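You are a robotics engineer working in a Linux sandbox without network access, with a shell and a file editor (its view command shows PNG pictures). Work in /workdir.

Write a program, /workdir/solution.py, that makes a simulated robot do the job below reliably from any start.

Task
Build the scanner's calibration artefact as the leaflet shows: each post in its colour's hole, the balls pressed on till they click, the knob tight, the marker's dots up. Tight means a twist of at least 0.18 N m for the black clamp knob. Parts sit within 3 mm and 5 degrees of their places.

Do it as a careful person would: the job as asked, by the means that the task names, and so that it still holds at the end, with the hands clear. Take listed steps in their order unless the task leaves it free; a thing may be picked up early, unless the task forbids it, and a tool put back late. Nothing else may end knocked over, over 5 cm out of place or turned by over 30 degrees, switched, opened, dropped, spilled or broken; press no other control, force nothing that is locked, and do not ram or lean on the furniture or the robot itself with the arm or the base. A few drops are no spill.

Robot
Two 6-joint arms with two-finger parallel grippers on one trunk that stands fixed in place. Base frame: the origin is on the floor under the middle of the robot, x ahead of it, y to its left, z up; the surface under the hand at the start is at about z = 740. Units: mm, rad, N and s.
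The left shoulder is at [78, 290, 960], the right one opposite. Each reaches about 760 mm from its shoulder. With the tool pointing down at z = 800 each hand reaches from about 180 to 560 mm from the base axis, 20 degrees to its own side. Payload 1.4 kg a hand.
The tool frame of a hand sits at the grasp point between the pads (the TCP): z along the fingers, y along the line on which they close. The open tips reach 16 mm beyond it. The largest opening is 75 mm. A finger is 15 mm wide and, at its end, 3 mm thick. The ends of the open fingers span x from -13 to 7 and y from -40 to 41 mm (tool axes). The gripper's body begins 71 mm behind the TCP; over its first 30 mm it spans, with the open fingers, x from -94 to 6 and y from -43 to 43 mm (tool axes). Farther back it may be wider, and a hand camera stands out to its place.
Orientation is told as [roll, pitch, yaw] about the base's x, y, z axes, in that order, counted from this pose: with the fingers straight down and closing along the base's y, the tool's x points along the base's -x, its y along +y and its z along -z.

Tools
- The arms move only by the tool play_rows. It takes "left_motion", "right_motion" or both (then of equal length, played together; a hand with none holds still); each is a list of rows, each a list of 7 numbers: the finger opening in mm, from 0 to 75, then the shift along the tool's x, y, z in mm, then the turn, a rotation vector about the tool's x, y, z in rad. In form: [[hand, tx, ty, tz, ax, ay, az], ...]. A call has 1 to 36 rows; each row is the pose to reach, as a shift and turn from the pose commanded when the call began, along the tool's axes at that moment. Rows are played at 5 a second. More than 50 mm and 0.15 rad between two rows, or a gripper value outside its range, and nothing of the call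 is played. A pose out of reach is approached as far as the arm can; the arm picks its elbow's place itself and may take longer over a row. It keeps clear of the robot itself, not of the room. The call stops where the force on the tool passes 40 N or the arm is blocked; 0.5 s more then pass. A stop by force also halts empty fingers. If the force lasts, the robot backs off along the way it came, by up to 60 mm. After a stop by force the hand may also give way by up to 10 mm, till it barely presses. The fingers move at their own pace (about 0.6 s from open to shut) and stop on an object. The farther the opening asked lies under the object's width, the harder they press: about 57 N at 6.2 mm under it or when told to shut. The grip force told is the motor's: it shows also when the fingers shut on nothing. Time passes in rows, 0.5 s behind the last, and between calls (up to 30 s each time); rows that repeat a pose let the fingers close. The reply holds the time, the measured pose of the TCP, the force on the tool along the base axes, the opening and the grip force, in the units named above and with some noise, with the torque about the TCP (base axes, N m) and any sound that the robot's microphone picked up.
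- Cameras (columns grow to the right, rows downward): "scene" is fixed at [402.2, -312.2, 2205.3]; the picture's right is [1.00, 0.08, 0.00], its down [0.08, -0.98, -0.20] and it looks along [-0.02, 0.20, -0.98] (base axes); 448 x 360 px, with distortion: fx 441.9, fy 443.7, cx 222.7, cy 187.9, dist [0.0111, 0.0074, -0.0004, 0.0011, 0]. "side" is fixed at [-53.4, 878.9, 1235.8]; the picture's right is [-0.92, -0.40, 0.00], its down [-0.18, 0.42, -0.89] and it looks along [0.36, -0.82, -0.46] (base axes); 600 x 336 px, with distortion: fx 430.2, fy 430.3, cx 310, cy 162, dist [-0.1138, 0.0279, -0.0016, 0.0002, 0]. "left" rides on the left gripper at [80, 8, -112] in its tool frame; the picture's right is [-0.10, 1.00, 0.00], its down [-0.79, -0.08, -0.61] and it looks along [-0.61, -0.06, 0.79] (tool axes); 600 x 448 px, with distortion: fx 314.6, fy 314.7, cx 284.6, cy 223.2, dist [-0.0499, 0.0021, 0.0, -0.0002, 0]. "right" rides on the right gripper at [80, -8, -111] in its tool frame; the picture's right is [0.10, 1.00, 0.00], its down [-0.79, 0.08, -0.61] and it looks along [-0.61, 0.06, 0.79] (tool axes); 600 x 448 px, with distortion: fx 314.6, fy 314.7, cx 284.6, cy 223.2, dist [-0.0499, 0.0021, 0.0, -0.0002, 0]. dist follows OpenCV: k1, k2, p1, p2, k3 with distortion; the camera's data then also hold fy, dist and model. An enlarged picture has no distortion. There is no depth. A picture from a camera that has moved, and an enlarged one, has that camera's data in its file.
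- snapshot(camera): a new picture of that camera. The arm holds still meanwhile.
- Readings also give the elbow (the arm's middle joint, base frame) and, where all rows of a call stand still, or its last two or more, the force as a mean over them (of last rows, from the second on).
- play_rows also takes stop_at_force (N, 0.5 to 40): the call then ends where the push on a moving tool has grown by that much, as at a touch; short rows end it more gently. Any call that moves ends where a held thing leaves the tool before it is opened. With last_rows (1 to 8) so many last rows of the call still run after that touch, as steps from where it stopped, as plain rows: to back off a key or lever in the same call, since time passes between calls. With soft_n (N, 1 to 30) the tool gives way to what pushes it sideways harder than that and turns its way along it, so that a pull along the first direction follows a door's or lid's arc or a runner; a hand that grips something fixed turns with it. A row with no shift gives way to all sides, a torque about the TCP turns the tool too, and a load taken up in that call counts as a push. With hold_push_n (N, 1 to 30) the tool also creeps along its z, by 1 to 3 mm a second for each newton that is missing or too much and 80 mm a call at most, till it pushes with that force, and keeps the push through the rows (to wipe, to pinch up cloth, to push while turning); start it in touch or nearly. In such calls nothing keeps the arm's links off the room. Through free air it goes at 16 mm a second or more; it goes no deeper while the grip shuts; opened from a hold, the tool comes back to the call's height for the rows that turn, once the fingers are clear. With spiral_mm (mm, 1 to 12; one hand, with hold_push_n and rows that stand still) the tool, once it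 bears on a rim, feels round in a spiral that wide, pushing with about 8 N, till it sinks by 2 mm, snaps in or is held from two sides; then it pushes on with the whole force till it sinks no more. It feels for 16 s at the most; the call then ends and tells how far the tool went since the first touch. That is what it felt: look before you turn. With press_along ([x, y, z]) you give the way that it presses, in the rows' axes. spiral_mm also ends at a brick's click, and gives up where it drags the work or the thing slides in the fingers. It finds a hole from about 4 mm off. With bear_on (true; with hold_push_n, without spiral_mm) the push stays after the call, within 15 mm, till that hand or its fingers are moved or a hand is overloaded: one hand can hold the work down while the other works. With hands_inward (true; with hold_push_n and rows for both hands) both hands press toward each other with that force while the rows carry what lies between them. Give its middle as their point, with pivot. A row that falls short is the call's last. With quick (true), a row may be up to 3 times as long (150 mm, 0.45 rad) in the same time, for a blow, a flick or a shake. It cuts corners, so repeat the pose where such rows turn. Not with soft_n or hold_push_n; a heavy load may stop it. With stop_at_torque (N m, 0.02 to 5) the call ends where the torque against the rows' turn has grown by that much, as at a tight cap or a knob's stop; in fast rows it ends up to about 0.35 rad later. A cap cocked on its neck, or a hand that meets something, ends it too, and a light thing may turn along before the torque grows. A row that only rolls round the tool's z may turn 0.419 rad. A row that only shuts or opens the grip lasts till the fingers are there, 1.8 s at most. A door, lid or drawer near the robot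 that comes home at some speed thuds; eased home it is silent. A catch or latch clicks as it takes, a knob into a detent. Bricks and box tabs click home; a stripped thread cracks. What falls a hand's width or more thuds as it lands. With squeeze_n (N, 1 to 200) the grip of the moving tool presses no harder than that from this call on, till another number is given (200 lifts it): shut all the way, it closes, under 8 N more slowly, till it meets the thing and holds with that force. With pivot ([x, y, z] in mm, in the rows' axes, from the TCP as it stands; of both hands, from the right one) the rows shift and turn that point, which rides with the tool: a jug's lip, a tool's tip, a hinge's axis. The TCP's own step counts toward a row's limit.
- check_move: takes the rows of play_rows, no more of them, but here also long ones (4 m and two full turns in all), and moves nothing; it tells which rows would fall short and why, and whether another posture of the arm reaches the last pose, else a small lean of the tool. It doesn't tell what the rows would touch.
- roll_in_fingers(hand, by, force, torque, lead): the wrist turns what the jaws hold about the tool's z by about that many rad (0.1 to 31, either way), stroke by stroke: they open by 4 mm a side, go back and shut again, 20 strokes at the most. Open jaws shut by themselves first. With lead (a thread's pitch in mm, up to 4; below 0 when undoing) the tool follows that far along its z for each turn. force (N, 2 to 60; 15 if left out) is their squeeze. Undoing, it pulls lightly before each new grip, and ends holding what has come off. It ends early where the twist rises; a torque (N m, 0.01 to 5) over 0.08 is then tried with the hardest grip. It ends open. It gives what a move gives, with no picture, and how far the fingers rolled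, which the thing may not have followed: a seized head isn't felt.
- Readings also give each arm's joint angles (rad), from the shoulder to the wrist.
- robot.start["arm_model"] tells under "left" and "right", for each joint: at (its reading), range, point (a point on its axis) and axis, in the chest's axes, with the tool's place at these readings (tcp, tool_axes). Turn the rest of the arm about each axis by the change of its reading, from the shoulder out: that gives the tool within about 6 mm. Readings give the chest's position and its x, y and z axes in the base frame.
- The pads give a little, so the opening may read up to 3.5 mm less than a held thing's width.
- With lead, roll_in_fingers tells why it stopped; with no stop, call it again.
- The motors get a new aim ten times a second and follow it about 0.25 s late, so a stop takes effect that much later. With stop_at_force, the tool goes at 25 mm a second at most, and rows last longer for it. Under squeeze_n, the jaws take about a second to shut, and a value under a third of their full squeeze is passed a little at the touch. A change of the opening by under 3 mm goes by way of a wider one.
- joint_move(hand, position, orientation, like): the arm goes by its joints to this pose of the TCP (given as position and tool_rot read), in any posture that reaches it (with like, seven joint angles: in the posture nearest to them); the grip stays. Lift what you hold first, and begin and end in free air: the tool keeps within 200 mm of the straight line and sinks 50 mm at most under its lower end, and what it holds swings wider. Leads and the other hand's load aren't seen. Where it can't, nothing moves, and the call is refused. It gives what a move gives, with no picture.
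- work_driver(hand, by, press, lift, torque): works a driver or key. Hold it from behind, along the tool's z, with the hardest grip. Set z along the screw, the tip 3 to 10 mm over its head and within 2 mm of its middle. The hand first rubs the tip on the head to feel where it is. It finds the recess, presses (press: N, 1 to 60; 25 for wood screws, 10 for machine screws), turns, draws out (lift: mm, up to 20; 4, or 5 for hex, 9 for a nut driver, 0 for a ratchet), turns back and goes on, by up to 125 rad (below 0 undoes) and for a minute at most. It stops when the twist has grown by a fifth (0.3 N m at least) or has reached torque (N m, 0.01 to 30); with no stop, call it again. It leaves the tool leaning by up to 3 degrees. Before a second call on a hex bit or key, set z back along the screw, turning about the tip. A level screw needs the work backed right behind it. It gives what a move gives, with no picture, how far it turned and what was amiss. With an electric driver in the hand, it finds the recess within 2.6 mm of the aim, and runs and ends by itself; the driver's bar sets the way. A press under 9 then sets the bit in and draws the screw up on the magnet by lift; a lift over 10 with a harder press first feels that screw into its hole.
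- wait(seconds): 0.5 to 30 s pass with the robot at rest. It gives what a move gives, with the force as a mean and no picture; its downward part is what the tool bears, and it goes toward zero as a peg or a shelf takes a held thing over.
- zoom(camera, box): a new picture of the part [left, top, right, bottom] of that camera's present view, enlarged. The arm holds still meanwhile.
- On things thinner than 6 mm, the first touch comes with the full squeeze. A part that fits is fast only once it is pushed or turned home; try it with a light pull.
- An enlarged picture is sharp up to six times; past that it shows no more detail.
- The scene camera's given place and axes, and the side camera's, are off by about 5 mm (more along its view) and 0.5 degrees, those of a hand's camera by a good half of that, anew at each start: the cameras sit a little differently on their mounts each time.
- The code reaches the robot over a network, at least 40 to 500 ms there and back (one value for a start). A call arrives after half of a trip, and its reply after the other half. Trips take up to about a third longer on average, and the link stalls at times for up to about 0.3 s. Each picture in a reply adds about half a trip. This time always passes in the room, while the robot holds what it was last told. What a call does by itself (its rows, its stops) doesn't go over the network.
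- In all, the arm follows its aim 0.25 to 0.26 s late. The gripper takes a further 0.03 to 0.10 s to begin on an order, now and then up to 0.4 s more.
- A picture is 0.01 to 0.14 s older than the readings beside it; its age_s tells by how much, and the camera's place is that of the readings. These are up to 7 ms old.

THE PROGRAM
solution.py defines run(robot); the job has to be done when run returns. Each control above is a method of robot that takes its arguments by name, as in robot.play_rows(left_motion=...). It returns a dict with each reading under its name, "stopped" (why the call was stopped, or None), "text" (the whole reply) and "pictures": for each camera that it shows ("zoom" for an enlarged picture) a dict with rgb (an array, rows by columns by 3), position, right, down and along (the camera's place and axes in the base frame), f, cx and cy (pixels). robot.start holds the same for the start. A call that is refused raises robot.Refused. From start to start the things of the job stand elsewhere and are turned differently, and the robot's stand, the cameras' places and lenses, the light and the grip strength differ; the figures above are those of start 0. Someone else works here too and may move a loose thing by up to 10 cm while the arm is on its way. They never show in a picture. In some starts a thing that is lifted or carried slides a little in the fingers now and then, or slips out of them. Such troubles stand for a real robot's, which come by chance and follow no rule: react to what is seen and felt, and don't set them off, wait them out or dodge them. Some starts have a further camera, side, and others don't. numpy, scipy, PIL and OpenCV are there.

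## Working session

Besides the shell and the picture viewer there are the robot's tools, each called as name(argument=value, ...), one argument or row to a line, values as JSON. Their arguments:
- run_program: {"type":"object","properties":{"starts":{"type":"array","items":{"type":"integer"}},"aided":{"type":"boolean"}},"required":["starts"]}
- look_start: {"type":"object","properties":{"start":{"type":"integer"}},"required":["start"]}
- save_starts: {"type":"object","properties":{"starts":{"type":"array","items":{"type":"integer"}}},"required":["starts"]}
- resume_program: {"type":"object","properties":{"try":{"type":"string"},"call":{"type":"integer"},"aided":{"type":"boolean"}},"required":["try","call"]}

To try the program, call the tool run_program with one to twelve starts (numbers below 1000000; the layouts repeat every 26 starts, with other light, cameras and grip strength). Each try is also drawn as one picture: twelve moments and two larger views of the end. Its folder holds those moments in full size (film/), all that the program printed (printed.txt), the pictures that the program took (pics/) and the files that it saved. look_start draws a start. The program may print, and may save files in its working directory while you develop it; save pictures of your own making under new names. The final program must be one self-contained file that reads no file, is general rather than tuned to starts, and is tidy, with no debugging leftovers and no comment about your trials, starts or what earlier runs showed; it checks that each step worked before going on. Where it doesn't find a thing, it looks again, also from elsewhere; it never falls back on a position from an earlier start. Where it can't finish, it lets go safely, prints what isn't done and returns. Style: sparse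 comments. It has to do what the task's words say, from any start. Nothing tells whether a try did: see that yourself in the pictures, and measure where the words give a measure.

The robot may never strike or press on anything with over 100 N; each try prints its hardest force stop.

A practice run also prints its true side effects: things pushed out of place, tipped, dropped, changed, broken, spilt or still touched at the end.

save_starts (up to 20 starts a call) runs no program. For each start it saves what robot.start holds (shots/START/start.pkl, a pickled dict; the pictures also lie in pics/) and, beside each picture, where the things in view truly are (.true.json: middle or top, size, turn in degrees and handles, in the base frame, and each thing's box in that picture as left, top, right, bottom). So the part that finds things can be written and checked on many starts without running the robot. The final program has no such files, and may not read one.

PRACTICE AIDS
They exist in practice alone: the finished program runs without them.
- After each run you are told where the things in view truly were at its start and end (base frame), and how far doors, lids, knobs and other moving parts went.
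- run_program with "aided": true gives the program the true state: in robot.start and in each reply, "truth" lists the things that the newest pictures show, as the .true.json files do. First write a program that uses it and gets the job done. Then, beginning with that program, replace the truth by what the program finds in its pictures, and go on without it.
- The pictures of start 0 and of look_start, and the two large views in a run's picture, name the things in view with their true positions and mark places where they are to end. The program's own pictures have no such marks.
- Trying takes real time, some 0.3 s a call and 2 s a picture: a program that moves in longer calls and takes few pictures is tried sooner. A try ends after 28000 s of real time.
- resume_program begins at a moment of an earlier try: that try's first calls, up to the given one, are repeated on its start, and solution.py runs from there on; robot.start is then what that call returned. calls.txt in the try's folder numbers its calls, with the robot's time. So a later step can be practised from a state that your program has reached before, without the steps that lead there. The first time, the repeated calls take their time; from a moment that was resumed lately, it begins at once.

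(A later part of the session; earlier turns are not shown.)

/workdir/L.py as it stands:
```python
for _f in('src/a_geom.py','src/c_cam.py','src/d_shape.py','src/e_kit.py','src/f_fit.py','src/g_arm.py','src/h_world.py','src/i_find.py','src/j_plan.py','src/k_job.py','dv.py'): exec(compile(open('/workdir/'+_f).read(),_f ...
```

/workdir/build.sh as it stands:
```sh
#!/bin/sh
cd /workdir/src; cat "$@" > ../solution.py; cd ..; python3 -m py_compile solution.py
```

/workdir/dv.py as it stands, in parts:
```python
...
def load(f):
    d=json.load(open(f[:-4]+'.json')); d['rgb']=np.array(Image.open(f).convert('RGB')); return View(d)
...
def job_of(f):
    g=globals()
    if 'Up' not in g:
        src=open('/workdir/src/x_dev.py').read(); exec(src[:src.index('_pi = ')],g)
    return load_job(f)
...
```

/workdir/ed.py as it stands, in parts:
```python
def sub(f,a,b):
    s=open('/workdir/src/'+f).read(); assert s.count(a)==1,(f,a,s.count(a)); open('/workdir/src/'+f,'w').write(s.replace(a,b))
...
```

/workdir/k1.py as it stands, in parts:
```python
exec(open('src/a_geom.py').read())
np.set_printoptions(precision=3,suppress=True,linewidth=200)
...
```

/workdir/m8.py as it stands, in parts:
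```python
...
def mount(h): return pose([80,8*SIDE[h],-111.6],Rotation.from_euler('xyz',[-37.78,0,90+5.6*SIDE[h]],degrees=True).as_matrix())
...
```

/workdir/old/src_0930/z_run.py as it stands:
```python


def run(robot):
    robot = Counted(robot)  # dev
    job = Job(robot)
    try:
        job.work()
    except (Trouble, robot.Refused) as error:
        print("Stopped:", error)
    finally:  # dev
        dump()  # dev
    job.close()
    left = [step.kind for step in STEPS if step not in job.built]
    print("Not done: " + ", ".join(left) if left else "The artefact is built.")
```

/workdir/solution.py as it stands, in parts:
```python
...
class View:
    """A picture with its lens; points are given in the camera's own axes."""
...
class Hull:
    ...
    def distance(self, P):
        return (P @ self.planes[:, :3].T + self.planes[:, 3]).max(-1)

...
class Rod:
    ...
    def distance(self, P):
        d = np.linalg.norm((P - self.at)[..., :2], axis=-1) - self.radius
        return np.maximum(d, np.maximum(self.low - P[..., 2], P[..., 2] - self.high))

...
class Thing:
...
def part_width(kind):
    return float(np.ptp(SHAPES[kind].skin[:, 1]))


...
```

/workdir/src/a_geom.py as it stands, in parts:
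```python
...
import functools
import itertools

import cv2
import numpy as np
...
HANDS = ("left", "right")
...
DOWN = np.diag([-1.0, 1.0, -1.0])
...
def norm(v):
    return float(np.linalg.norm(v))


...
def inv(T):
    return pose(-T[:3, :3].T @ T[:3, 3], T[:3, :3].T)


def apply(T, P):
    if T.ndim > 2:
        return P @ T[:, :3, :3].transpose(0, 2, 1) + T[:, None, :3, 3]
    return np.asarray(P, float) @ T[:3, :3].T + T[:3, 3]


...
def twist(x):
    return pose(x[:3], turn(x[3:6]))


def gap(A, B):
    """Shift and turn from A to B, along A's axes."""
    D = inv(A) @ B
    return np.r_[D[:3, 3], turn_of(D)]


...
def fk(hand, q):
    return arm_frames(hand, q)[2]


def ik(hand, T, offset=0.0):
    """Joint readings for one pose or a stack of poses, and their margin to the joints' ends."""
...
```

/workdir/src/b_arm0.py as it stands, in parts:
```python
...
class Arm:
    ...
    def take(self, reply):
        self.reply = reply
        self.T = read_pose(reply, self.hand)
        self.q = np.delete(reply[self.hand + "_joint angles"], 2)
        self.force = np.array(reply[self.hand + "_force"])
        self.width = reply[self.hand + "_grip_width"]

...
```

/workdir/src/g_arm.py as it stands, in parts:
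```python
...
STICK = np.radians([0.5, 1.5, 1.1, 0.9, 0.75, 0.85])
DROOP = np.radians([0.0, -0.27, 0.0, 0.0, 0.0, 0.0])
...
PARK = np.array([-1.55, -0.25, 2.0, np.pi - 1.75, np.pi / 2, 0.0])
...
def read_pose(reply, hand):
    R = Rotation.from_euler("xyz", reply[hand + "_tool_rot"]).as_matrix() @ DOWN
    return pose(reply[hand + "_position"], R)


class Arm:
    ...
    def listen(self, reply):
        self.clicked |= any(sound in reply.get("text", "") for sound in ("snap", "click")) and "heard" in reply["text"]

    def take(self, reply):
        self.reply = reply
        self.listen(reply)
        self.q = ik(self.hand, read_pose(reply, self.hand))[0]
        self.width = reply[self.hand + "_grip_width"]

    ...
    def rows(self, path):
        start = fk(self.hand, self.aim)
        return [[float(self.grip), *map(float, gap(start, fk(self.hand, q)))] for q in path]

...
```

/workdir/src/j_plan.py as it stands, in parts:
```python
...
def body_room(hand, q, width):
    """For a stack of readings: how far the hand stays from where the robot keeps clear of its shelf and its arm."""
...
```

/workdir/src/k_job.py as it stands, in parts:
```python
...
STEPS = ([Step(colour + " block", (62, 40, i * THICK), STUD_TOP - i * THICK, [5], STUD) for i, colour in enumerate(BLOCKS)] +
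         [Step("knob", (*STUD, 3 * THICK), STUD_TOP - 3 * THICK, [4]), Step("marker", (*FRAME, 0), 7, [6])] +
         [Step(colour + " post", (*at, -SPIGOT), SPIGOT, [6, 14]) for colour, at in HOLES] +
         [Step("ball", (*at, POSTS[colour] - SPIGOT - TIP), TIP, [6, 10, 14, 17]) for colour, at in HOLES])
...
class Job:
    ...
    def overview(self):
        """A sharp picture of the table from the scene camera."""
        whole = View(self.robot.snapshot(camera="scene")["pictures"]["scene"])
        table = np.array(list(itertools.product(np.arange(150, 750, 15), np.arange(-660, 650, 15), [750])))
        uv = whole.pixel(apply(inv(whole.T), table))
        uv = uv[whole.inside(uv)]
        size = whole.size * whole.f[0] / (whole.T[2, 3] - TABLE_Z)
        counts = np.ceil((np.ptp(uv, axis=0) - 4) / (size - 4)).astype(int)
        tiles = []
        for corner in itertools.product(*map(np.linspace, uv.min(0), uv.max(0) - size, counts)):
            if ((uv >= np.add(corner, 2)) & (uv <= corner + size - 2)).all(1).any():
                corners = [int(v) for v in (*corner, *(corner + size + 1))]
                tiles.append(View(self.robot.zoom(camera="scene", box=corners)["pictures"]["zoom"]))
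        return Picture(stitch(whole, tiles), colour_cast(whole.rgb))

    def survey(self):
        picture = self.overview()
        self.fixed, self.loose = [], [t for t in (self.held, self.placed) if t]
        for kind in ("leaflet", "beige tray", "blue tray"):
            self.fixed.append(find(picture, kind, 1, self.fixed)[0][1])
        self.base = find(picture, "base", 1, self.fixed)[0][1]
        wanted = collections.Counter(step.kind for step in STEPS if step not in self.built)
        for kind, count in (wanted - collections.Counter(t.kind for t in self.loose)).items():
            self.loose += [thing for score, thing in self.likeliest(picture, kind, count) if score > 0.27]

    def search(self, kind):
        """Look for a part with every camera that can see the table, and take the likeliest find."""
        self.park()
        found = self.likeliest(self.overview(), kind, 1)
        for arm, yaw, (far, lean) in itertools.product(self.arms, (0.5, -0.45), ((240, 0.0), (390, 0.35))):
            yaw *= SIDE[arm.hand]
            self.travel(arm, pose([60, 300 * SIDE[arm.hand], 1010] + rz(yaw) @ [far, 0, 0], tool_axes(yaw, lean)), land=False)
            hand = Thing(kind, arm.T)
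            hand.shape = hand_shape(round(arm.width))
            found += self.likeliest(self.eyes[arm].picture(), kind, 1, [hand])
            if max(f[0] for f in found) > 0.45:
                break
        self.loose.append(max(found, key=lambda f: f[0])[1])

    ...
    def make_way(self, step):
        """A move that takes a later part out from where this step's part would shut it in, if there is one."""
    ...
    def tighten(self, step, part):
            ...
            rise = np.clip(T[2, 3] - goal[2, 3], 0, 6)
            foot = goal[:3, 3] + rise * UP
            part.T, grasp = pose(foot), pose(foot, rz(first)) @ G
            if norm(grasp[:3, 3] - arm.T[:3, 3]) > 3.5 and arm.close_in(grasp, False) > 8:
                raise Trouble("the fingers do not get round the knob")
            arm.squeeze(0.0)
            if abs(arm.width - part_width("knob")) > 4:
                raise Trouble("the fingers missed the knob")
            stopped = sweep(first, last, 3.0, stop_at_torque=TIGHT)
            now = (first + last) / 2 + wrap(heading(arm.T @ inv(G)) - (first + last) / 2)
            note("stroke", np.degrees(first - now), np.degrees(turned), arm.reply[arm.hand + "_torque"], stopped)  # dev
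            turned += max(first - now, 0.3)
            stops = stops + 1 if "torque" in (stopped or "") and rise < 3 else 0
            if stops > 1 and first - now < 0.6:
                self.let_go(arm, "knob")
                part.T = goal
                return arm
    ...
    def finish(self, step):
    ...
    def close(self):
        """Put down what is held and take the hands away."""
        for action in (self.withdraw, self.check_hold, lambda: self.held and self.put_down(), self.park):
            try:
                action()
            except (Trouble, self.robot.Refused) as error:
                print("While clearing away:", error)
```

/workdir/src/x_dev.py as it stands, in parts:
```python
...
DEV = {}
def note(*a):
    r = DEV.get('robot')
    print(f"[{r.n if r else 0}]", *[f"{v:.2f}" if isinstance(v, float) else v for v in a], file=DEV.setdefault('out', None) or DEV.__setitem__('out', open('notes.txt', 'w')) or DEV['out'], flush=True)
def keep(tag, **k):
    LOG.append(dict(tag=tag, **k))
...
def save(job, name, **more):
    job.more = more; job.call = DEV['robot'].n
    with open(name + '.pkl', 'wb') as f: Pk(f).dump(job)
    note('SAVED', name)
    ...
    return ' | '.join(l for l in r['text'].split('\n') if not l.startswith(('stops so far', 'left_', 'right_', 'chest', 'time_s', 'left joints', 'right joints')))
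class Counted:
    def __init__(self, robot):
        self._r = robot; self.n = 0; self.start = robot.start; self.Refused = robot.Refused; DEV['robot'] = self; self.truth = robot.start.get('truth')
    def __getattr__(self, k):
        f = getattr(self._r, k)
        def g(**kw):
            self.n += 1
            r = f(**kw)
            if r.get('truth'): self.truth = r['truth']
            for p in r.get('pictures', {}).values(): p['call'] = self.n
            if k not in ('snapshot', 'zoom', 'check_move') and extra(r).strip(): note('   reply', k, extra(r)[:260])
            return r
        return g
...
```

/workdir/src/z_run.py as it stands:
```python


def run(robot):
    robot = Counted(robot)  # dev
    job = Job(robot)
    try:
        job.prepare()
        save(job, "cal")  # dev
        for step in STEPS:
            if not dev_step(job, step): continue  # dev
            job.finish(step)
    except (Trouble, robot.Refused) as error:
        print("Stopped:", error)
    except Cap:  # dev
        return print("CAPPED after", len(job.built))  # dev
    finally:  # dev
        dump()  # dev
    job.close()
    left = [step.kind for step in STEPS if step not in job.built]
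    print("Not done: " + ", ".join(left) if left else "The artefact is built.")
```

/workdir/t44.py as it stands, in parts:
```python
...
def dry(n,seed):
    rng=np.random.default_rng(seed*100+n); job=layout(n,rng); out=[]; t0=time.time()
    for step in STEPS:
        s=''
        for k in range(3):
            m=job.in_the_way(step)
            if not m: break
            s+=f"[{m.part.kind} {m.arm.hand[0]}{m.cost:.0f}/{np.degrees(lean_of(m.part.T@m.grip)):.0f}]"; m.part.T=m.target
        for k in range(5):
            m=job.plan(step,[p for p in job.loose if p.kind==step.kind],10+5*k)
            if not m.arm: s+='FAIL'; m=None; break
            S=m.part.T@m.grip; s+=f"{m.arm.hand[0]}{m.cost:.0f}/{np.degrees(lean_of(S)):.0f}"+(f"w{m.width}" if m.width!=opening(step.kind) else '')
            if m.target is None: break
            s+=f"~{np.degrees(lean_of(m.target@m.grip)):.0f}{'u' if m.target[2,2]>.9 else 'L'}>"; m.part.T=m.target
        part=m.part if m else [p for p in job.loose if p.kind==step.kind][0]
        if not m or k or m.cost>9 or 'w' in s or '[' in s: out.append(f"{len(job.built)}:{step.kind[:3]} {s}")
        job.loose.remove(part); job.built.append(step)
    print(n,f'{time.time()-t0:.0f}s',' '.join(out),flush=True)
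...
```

```bash
cd /workdir && grep -h "heard" runs/02*/notes.txt runs/01*/notes.txt 2>/dev/null | sed 's/^\[[0-9]*\] *//' | cut -c1-160 | sort | uniq -c | sort -rn | head -12; grep -h "reply" runs/024*/notes.txt | sed 's/^\[[0-9]*\] *//; s/[-0-9.]\+/N/g' | cut -c1-200 | sort | uniq -c | sort -rn | head -20; cat t10.py; ls runs | tail -12
```

```text
      6 reply play_rows heard: snap
      1 reply play_rows heard: thud
      1 reply play_rows heard: snap | stops so far: 2
      9 reply play_rows stopped in row N (left hand): the arm was blocked; the commanded pose is now the measured one
      4 reply play_rows stopped in row N (right hand): the torque grew by the amount asked; the commanded pose is now the measured one
      4 reply play_rows right hand out of reach, approached as far as the arm can: row N (row N: joint N at its end (N is at the shoulder); short by N mm and N rad)
      4 reply play_rows heard: snap
      2 reply play_rows stopped in row N (left hand): the torque grew by the amount asked; the commanded pose is now the measured one
      2 reply play_rows left hand out of reach, approached as far as the arm can: row N (row N: the arm would meet the robot's body; short by N mm and N rad)
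      1 reply play_rows stopped in row N (left hand): the held thing left the tool; the commanded pose is now the measured one
      1 reply play_rows stopped in row N (left hand): the force on the tool passed its limit at N N (the readings are from after the stop); the commanded pose is now the measured one
exec(open('L.py').read())
import time
from collections import Counter
NAMES = {'artefact base': 'base', 'long post': 'blue post', 'medium post': 'yellow post', 'short post': 'red post', 'large step block': 'grey block',
         'medium step block': 'orange block', 'small step block': 'green block', 'dot marker block': 'marker', 'reference ball': 'ball', 'black clamp knob': 'knob'}
def one(n):
    p=sv(n); known=[]; t0=time.time(); out=[]
    for kind,c in [('leaflet',1),('beige tray',1),('blue tray',1),('base',1)]+list(Counter(PARTS).items()):
        f=find(p,kind,c,known,RESTS['post'] if kind=='red post' else None)
        known+=[t for s,t in f[:c]]
        out.append(kind[:3]+' '+'/'.join('%.0f'%(100*s) for s,t in f[:c])+'(%.0f)'%(100*f[c][0] if len(f)>c else 0))
    pickle.dump([(t.kind,t.T) for t in known],open(f'sv/found{n}.pkl','wb'))
    err=[]
    for t in p.truth:
        c=min((k for k in known if k.kind==NAMES[t['name']]),key=lambda k:norm(k.middle[:2]-t['centre'][:2])); err.append([*t['centre'][:2],*(c.middle[:2]-t['centre'][:2]),np.degrees(angle(c.T[:3,2],UP))-t['tilt']])
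    err=np.array(err); b=err[0]; A=np.c_[np.r_[np.tile([1,0],(16,1)),np.tile([0,1],(16,1))],np.r_[-err[:,1],err[:,0]]]; y=np.r_[err[:,2],err[:,3]]; x=np.linalg.lstsq(A,y,rcond=None)[0]; r=np.hypot(*(y-A@x).reshape(2,-1))
    return f"{n} {time.time()-t0:.0f}s "+' '.join(out)+f"\n    shift {b[2:4]} yaw {np.degrees(x[2]):.1f} res max {r.max():.1f} ({p.truth[r.argmax()]['name']}) mean {r.mean():.1f} tilt errs {[(t['name'],round(e)) for t,e in zip(p.truth,err[:,4]) if abs(e)>3]}"
if __name__=='__main__':
    from multiprocessing import Pool
    cv2.setNumThreads(1)
    with Pool(2) as P:
        for s in P.imap(one,[int(a) for a in sys.argv[1:]] or SV): print(s,flush=True)
022_start17
023_start1
023_start10
023_start2
023_start3
024_start0
024_start1
024_start10
024_start14
024_start2
024_start5
025_start10
```

```bash
cd /workdir && python3 - <<'E'
exec(open('ed.py').read())
sub('x_dev.py','''            self.n += 1
            r = f(**kw)''','''            if self.n >= CAP['calls'] or time.time() - self.t0 > 60 * CAP['minutes']: raise Cap()
            if self.n >= self.budget:
                self.budget = self.n + 90
                raise StepCap()
            self.n += 1
            r = f(**kw)
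            if k in ('play_rows', 'joint_move'):
                for h in HANDS:
                    if h + '_motion' in kw or kw.get('hand') == h:
                        d = np.delete(r[h + '_joint angles'], 2) - ik(h, read_pose(r, h))[0]
                        keep('q', call=self.n, hand=h, q=np.array(r[h + '_joint angles']), force=r[h + '_force'], width=r[h + '_grip_width'], t=r['time_s'])
                        if np.abs(d).max() > 0.02: note('QDIFF', np.degrees(d))''')
sub('x_dev.py',"self._r = robot; self.n = 0;","self.t0 = time.time(); self.budget = 1e9; self._r = robot; self.n = 0;")
sub('x_dev.py',"class Counted:",'''CAP = dict(calls=1500, minutes=55, step=330)
class Cap(Exception): pass
class StepCap(Exception): pass
FAILED = []
def dev_step(job, step):
    import traceback
    r, i = DEV['robot'], STEPS.index(step)
    if step in job.built or (i < 4 and any(k < i for k in FAILED)) or (i >= 10 and i - 5 in FAILED): return False
    r.budget, n0 = r.n + CAP['step'], r.n
    note('STEP', i, step.kind, round((time.time() - r.t0) / 60, 1), 'min')
    try:
        job.finish(step)
        save(job, f'done{i}')
        print(i, end=f':{r.n - n0} ')
    except Cap: raise
    except Exception as e:
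        FAILED.append(i)
        note('FAILED', i, repr(e))
        print(f'{i}:FAILED({type(e).__name__})', end=' ')
        if not isinstance(e, (Trouble, StepCap)):
            note(traceback.format_exc()); print(traceback.format_exc()[-400:])
        r.budget, job.placed = r.n + 90, None
        try: job.close()
        except Cap: raise
        except Exception as e: note('close failed', repr(e)); job.held = None
    r.budget = 1e9
    return False
class Counted:''')
sub('g_arm.py','''        self.clicked |= any(sound in reply.get("text", "") for sound in ("snap", "click")) and "heard" in reply["text"]''',
 '''        self.clicked |= bool(re.search("heard:.*(snap|click)", reply.get("text", "")))''')
sub('a_geom.py','import itertools\n','import itertools\nimport re\n')
sub('k_job.py','if score > 0.27]','if score > (0.16 if kind == "blue post" else 0.27)]')
sub('k_job.py','if max(f[0] for f in found) > 0.45:','if any(score > 0.45 for score, _ in found):')
E
cat > mock.py <<'E'
# offline smoke test: ideal kinematics, fits return their guess
import sys,os,types,pickle,json,time
src=open('/workdir/solution.py').read(); os.makedirs('/tmp/mock',exist_ok=True)
n=int(sys.argv[1]); ST=pickle.load(open(f'/workdir/shots/{n}/start.pkl','rb')); FOUND=pickle.load(open(f'/workdir/sv/found{n}.pkl','rb')); os.chdir('/tmp/mock')
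exec(compile(src,'solution.py','exec'))
class Fit:
    def __init__(s,pictures,shape,guess,sigma,others=(),search=0.0): s.pictures,s.shape,s.others,s.T,s.support=pictures,shape,others,guess,0.7
def wide_fit(p,shape,guess,others,*a): return Fit([p],shape,guess,0,others)
def survey(self):
    F=[Thing(k,T) for k,T in FOUND]; self.fixed,self.base,self.loose=F[:3],F[3],F[4:]; DEV['job']=self
Job.survey=survey
edge_votes=colour_votes=lambda f,w:np.zeros(len(w))
class R:
    class Refused(Exception): pass
    start=ST
    def __init__(s):
        s.cmd={h:read_pose(ST,h) for h in HANDS}; s.q={h:ik(h,s.cmd[h])[0] for h in HANDS}; s.w={h:75. for h in HANDS}; s.strokes=0; s.rows=0
        s.mount={h:inv(s.cmd[h])@View(ST['pictures'][h]).T for h in HANDS}
    def reply(s,stopped=None,text=''):
        r=dict(stopped=stopped,text=text,time_s=0)
        for h in HANDS:
            T=fk(h,s.q[h]); r.update({h+'_position':T[:3,3],h+'_tool_rot':Rotation.from_matrix(T[:3,:3]@DOWN).as_euler('xyz'),h+'_grip_width':s.w[h],h+'_joint angles':np.insert(s.q[h],2,0),h+'_force':np.zeros(3),h+'_torque':np.zeros(3)})
        return r
    def play_rows(s,left_motion=None,right_motion=None,**o):
        h='left' if left_motion else 'right'; rows=left_motion or right_motion; assert len(rows)<=36; A=s.cmd[h]; job=DEV.get('job'); text=''; stop=None; s.rows+=len(rows)+2.5
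        for row in rows:
            T=A@twist(np.array(row[1:])); d=gap(s.cmd[h],T); assert norm(d[:3])<50 and norm(d[3:])<.15 and 0<=row[0]<=75; s.cmd[h]=T; q,m=ik(h,T); assert m>-.05,(m,q)
            s.q[h]=np.clip(s.q[h],q-DROOP-STICK,q-DROOP+STICK)
        s.w[h]=rows[-1][0]
        if s.w[h]==0:
            p=job.placed or min(job.loose,key=lambda t:t.shape.distance(apply(inv(t.T),fk(h,s.q[h])[:3,3]))); s.w[h]=part_width(p.kind)-1
            if job.held: s.w[h]=part_width(job.held.kind)-1
        f=sys._getframe(3).f_code.co_name
        if f=='push': text='heard: snap'
        if 'stop_at_torque' in o:
            s.strokes+=1
            if s.strokes>4: stop='the torque grew'; s.cmd[h]=A; s.q[h]=ik(h,A)[0]
        return s.reply(stop,text)
    def pic(s,h):
        T=fk(h,s.q[h])@s.mount[h]; return dict(ST['pictures'][h],position=T[:3,3],right=T[:3,0],down=T[:3,1],along=T[:3,2])
    def snapshot(s,camera): return dict(pictures={camera:s.pic(camera)},text='')
    def zoom(s,camera,box): return dict(pictures={'zoom':s.pic(camera)},text='')
t=time.time(); r=R(); run(r); print(DEV['robot'].n,'calls',r.rows/5,'s', round(time.time()-t),'cpu')
E
./build.sh $(cat lib.txt) z_run.py && timeout 500 python3 mock.py 0
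```

```text
0:FAILED(StepCap) 4:FAILED(StepCap) 5:FAILED(StepCap) 6:FAILED(StepCap) CAPPED after 0
1500 calls 1797.3 s 46 cpu
```

```bash
cd /workdir && head -60 /tmp/mock/notes.txt | cut -c1-170
```

```text
[5] calibrate left 0.70
[7] calibrate left 0.70
[9] calibrate left 0.70
[9] offsets [ 0.  0.  0. -0.  0.  0.] [0. 0. 0.]
[14] calibrate right 0.70
[16] calibrate right 0.70
[18] calibrate right 0.70
[18] offsets [ 0.  0.  0. -0.  0.  0.] [-0. -0.  0.]
[18] SAVED cal
[18] STEP 0 grey block 0.00 min
[18] plan grey block 1.00 4.79 left True (array([240., 287., 753.]), 0)
[23] sight grey block 0.70 [0. 0. 0.] [ 0. -0. -0.]
[27] sight grey block 0.70 [0. 0. 0.] [-0.  0. -0.]
[28] shut 53.00 [-0.02  0.19 -1.    0.05  0.    0.02]
[30] held 0.70 [ 0. -0. -0. -0. -0.  0.]
[32] held 0.70 [ 0. -0. -0. -0. -0.  0.]
[33] base 0.70 [ 0. -0.  0.  0.  0.  0.]
[33] aim [ -2.61  -0.82 -29.92] [ 0.7   1.33  4.54 -4.68  0.85 -0.93]
[35] held 0.70 [ 0. -0. -0. -0.  0. -0.]
[36] base 0.70 [ 0. -0.  0.  0. -0.  0.]
[36] aim [ -2.44   2.34 -10.52] [ 0.    1.33  0.   -0.    0.    0.  ]
[37] pecked [-2.21  2.12 -9.87]
[39] sink 24.27 0
[40] sink 8.27 0.30
[41] sink -0.08 0.60
[42]    reply play_rows heard: snap
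[42] pressed 5 -4.04
[44] held 0.70 [ 0. -0. -0. -0. -0. -0.]
[45] base 0.70 [ 0.  0.  0. -0. -0. -0.]
[45] IN PLACE? [ 4.12 -0.54 -4.01 -0.62 -0.87 -0.11] False
[47] held 0.70 [ 0. -0. -0. -0. -0.  0.]
[48] base 0.70 [ 0.  0.  0. -0.  0.  0.]
[48] aim [ 1.53  3.36 -9.56] [ 0.   -1.11  4.43 -3.66  1.08  0.11]
[52] held 0.70 [ 0. -0. -0.  0. -0.  0.]
[53] base 0.70 [ 0.  0.  0.  0. -0.  0.]
[53] aim [ -2.54   2.35 -10.51] [ 0.    1.33 -0.    0.    0.    0.11]
[54] pecked [-1.79  1.81 -8.62]
[56] sink 24.70 0
[57] sink 8.70 0.30
[58] sink 0.00 0.60
[59]    reply play_rows heard: snap
[59] pressed 5 -3.95
[61] held 0.70 [ 0. -0.  0. -0. -0.  0.]
[62] base 0.70 [ 0. -0.  0. -0. -0. -0.]
[62] IN PLACE? [ 4.19 -0.39 -3.93 -0.58 -0.91 -0.21] False
[64] held 0.70 [ 0. -0. -0. -0. -0.  0.]
[65] base 0.70 [-0.  0.  0. -0.  0. -0.]
[65] aim [  1.15   3.65 -10.53] [ 0.   -0.92  4.31 -3.56  1.08  0.21]
[69] held 0.70 [ 0. -0. -0. -0. -0.  0.]
[70] base 0.70 [ 0. -0. -0.  0.  0. -0.]
[70] aim [ -2.63   2.35 -10.51] [ 0.    1.33  0.   -0.    0.    0.21]
[71] pecked [-1.69  1.8  -8.62]
[73] sink 25.50 0
[74] sink 11.03 0.30
[75] sink -2.00 0.60
[76]    reply play_rows heard: snap
[76] pressed 5 -5.95
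[78] held 0.70 [ 0. -0. -0. -0. -0.  0.]
[79] base 0.70 [ 0.  0.  0.  0. -0. -0.]
[79] IN PLACE? [ 4.21 -0.32 -5.93 -0.56 -0.93 -0.31] False
```

```bash
cd /workdir && sed -i 's/^edge_votes=colour_votes/Step.holds=lambda *a:True\nedge_votes=colour_votes/' mock.py && timeout 500 python3 mock.py 0; grep -c . /tmp/mock/notes.txt; grep -E "TROUBLE|FAILED|Error" /tmp/mock/notes.txt | head
```

```text
0:32 1:33 2:28 3:61 4:31 5:33 6:33 7:33 8:29 9:29 10:34 11:32 12:33 13:34 14:36 The artefact is built.
534 calls 839.8 s 59 cpu
387
```

```bash
cd /workdir && python3 - <<'E'
s=open('t44.py').read()
s=s.replace("job.in_the_way(step)","job.make_way(step)").replace("if not m.arm: s+='FAIL'","if not m: s+='FAIL'").replace("m.part.T=m.target\n        for k in range(5)","m.part.T=m.target; m.part.set_aside=True\n        for k in range(5)")
open('t44.py','w').write(s)
E
(timeout 550 python3 t44.py 1 0 1 2 3 4 5 7 8 > o1.txt 2>&1 &) ; timeout 550 python3 t44.py 1 9 10 12 13 14 15 18 19 > o2.txt 2>&1; sleep 5; cat o1.txt o2.txt
```

```text
0 35s 
1 35s 14:bal r17/-17~48u>r1/18
2 43s 14:bal r10/42~-24u>l1/18
3 55s 14:bal r15/33~-11L>l14/-30
4 26s 0:gre l8/1~-0u>r2/6
5 48s 14:bal r8/-12~-12u>l1/18
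7 42s 
8 31s 
9 53s 0:gre r19/47 1:ora l25/6~6u>r20/48 2:gre r23/48 12:bal r7/18~18u>l2/36 14:bal r10/-19~48u>l2/36
10 52s 0:gre r10/28 14:bal r15/-6~-30L>r9/48~-18u>r1/18
12 25s 
13 40s 
14 45s 0:gre l7/-0~6u>r2/18 5:red l9/48 6:red l13/-30~60u>r1/12 12:bal [ball r15/36]r1/30
15 36s 14:bal r7/36~36u>l1/18
18 46s 1:ora l7/15~24u>l1/6 6:red l22/12~12L>r15/-36~54u>r1/12
19 58s 4:mar r12/41 8:yel l6/12~12u>r2/30
```

```bash
cd /workdir && python3 - <<'E'
exec(open('L.py').read())
for h in HANDS: print(body_room(h,PARK[None],75), body_room(h,np.r_[0,PARK[1:]][None],75), fk(h,PARK)[:3,3])
E
./build.sh $(cat lib.txt) z_run.py
```

```text
[17.38] [17.38] [ 63.38 462.42 990.87]
[17.38] [17.38] [  63.38 -462.42  990.87]
```

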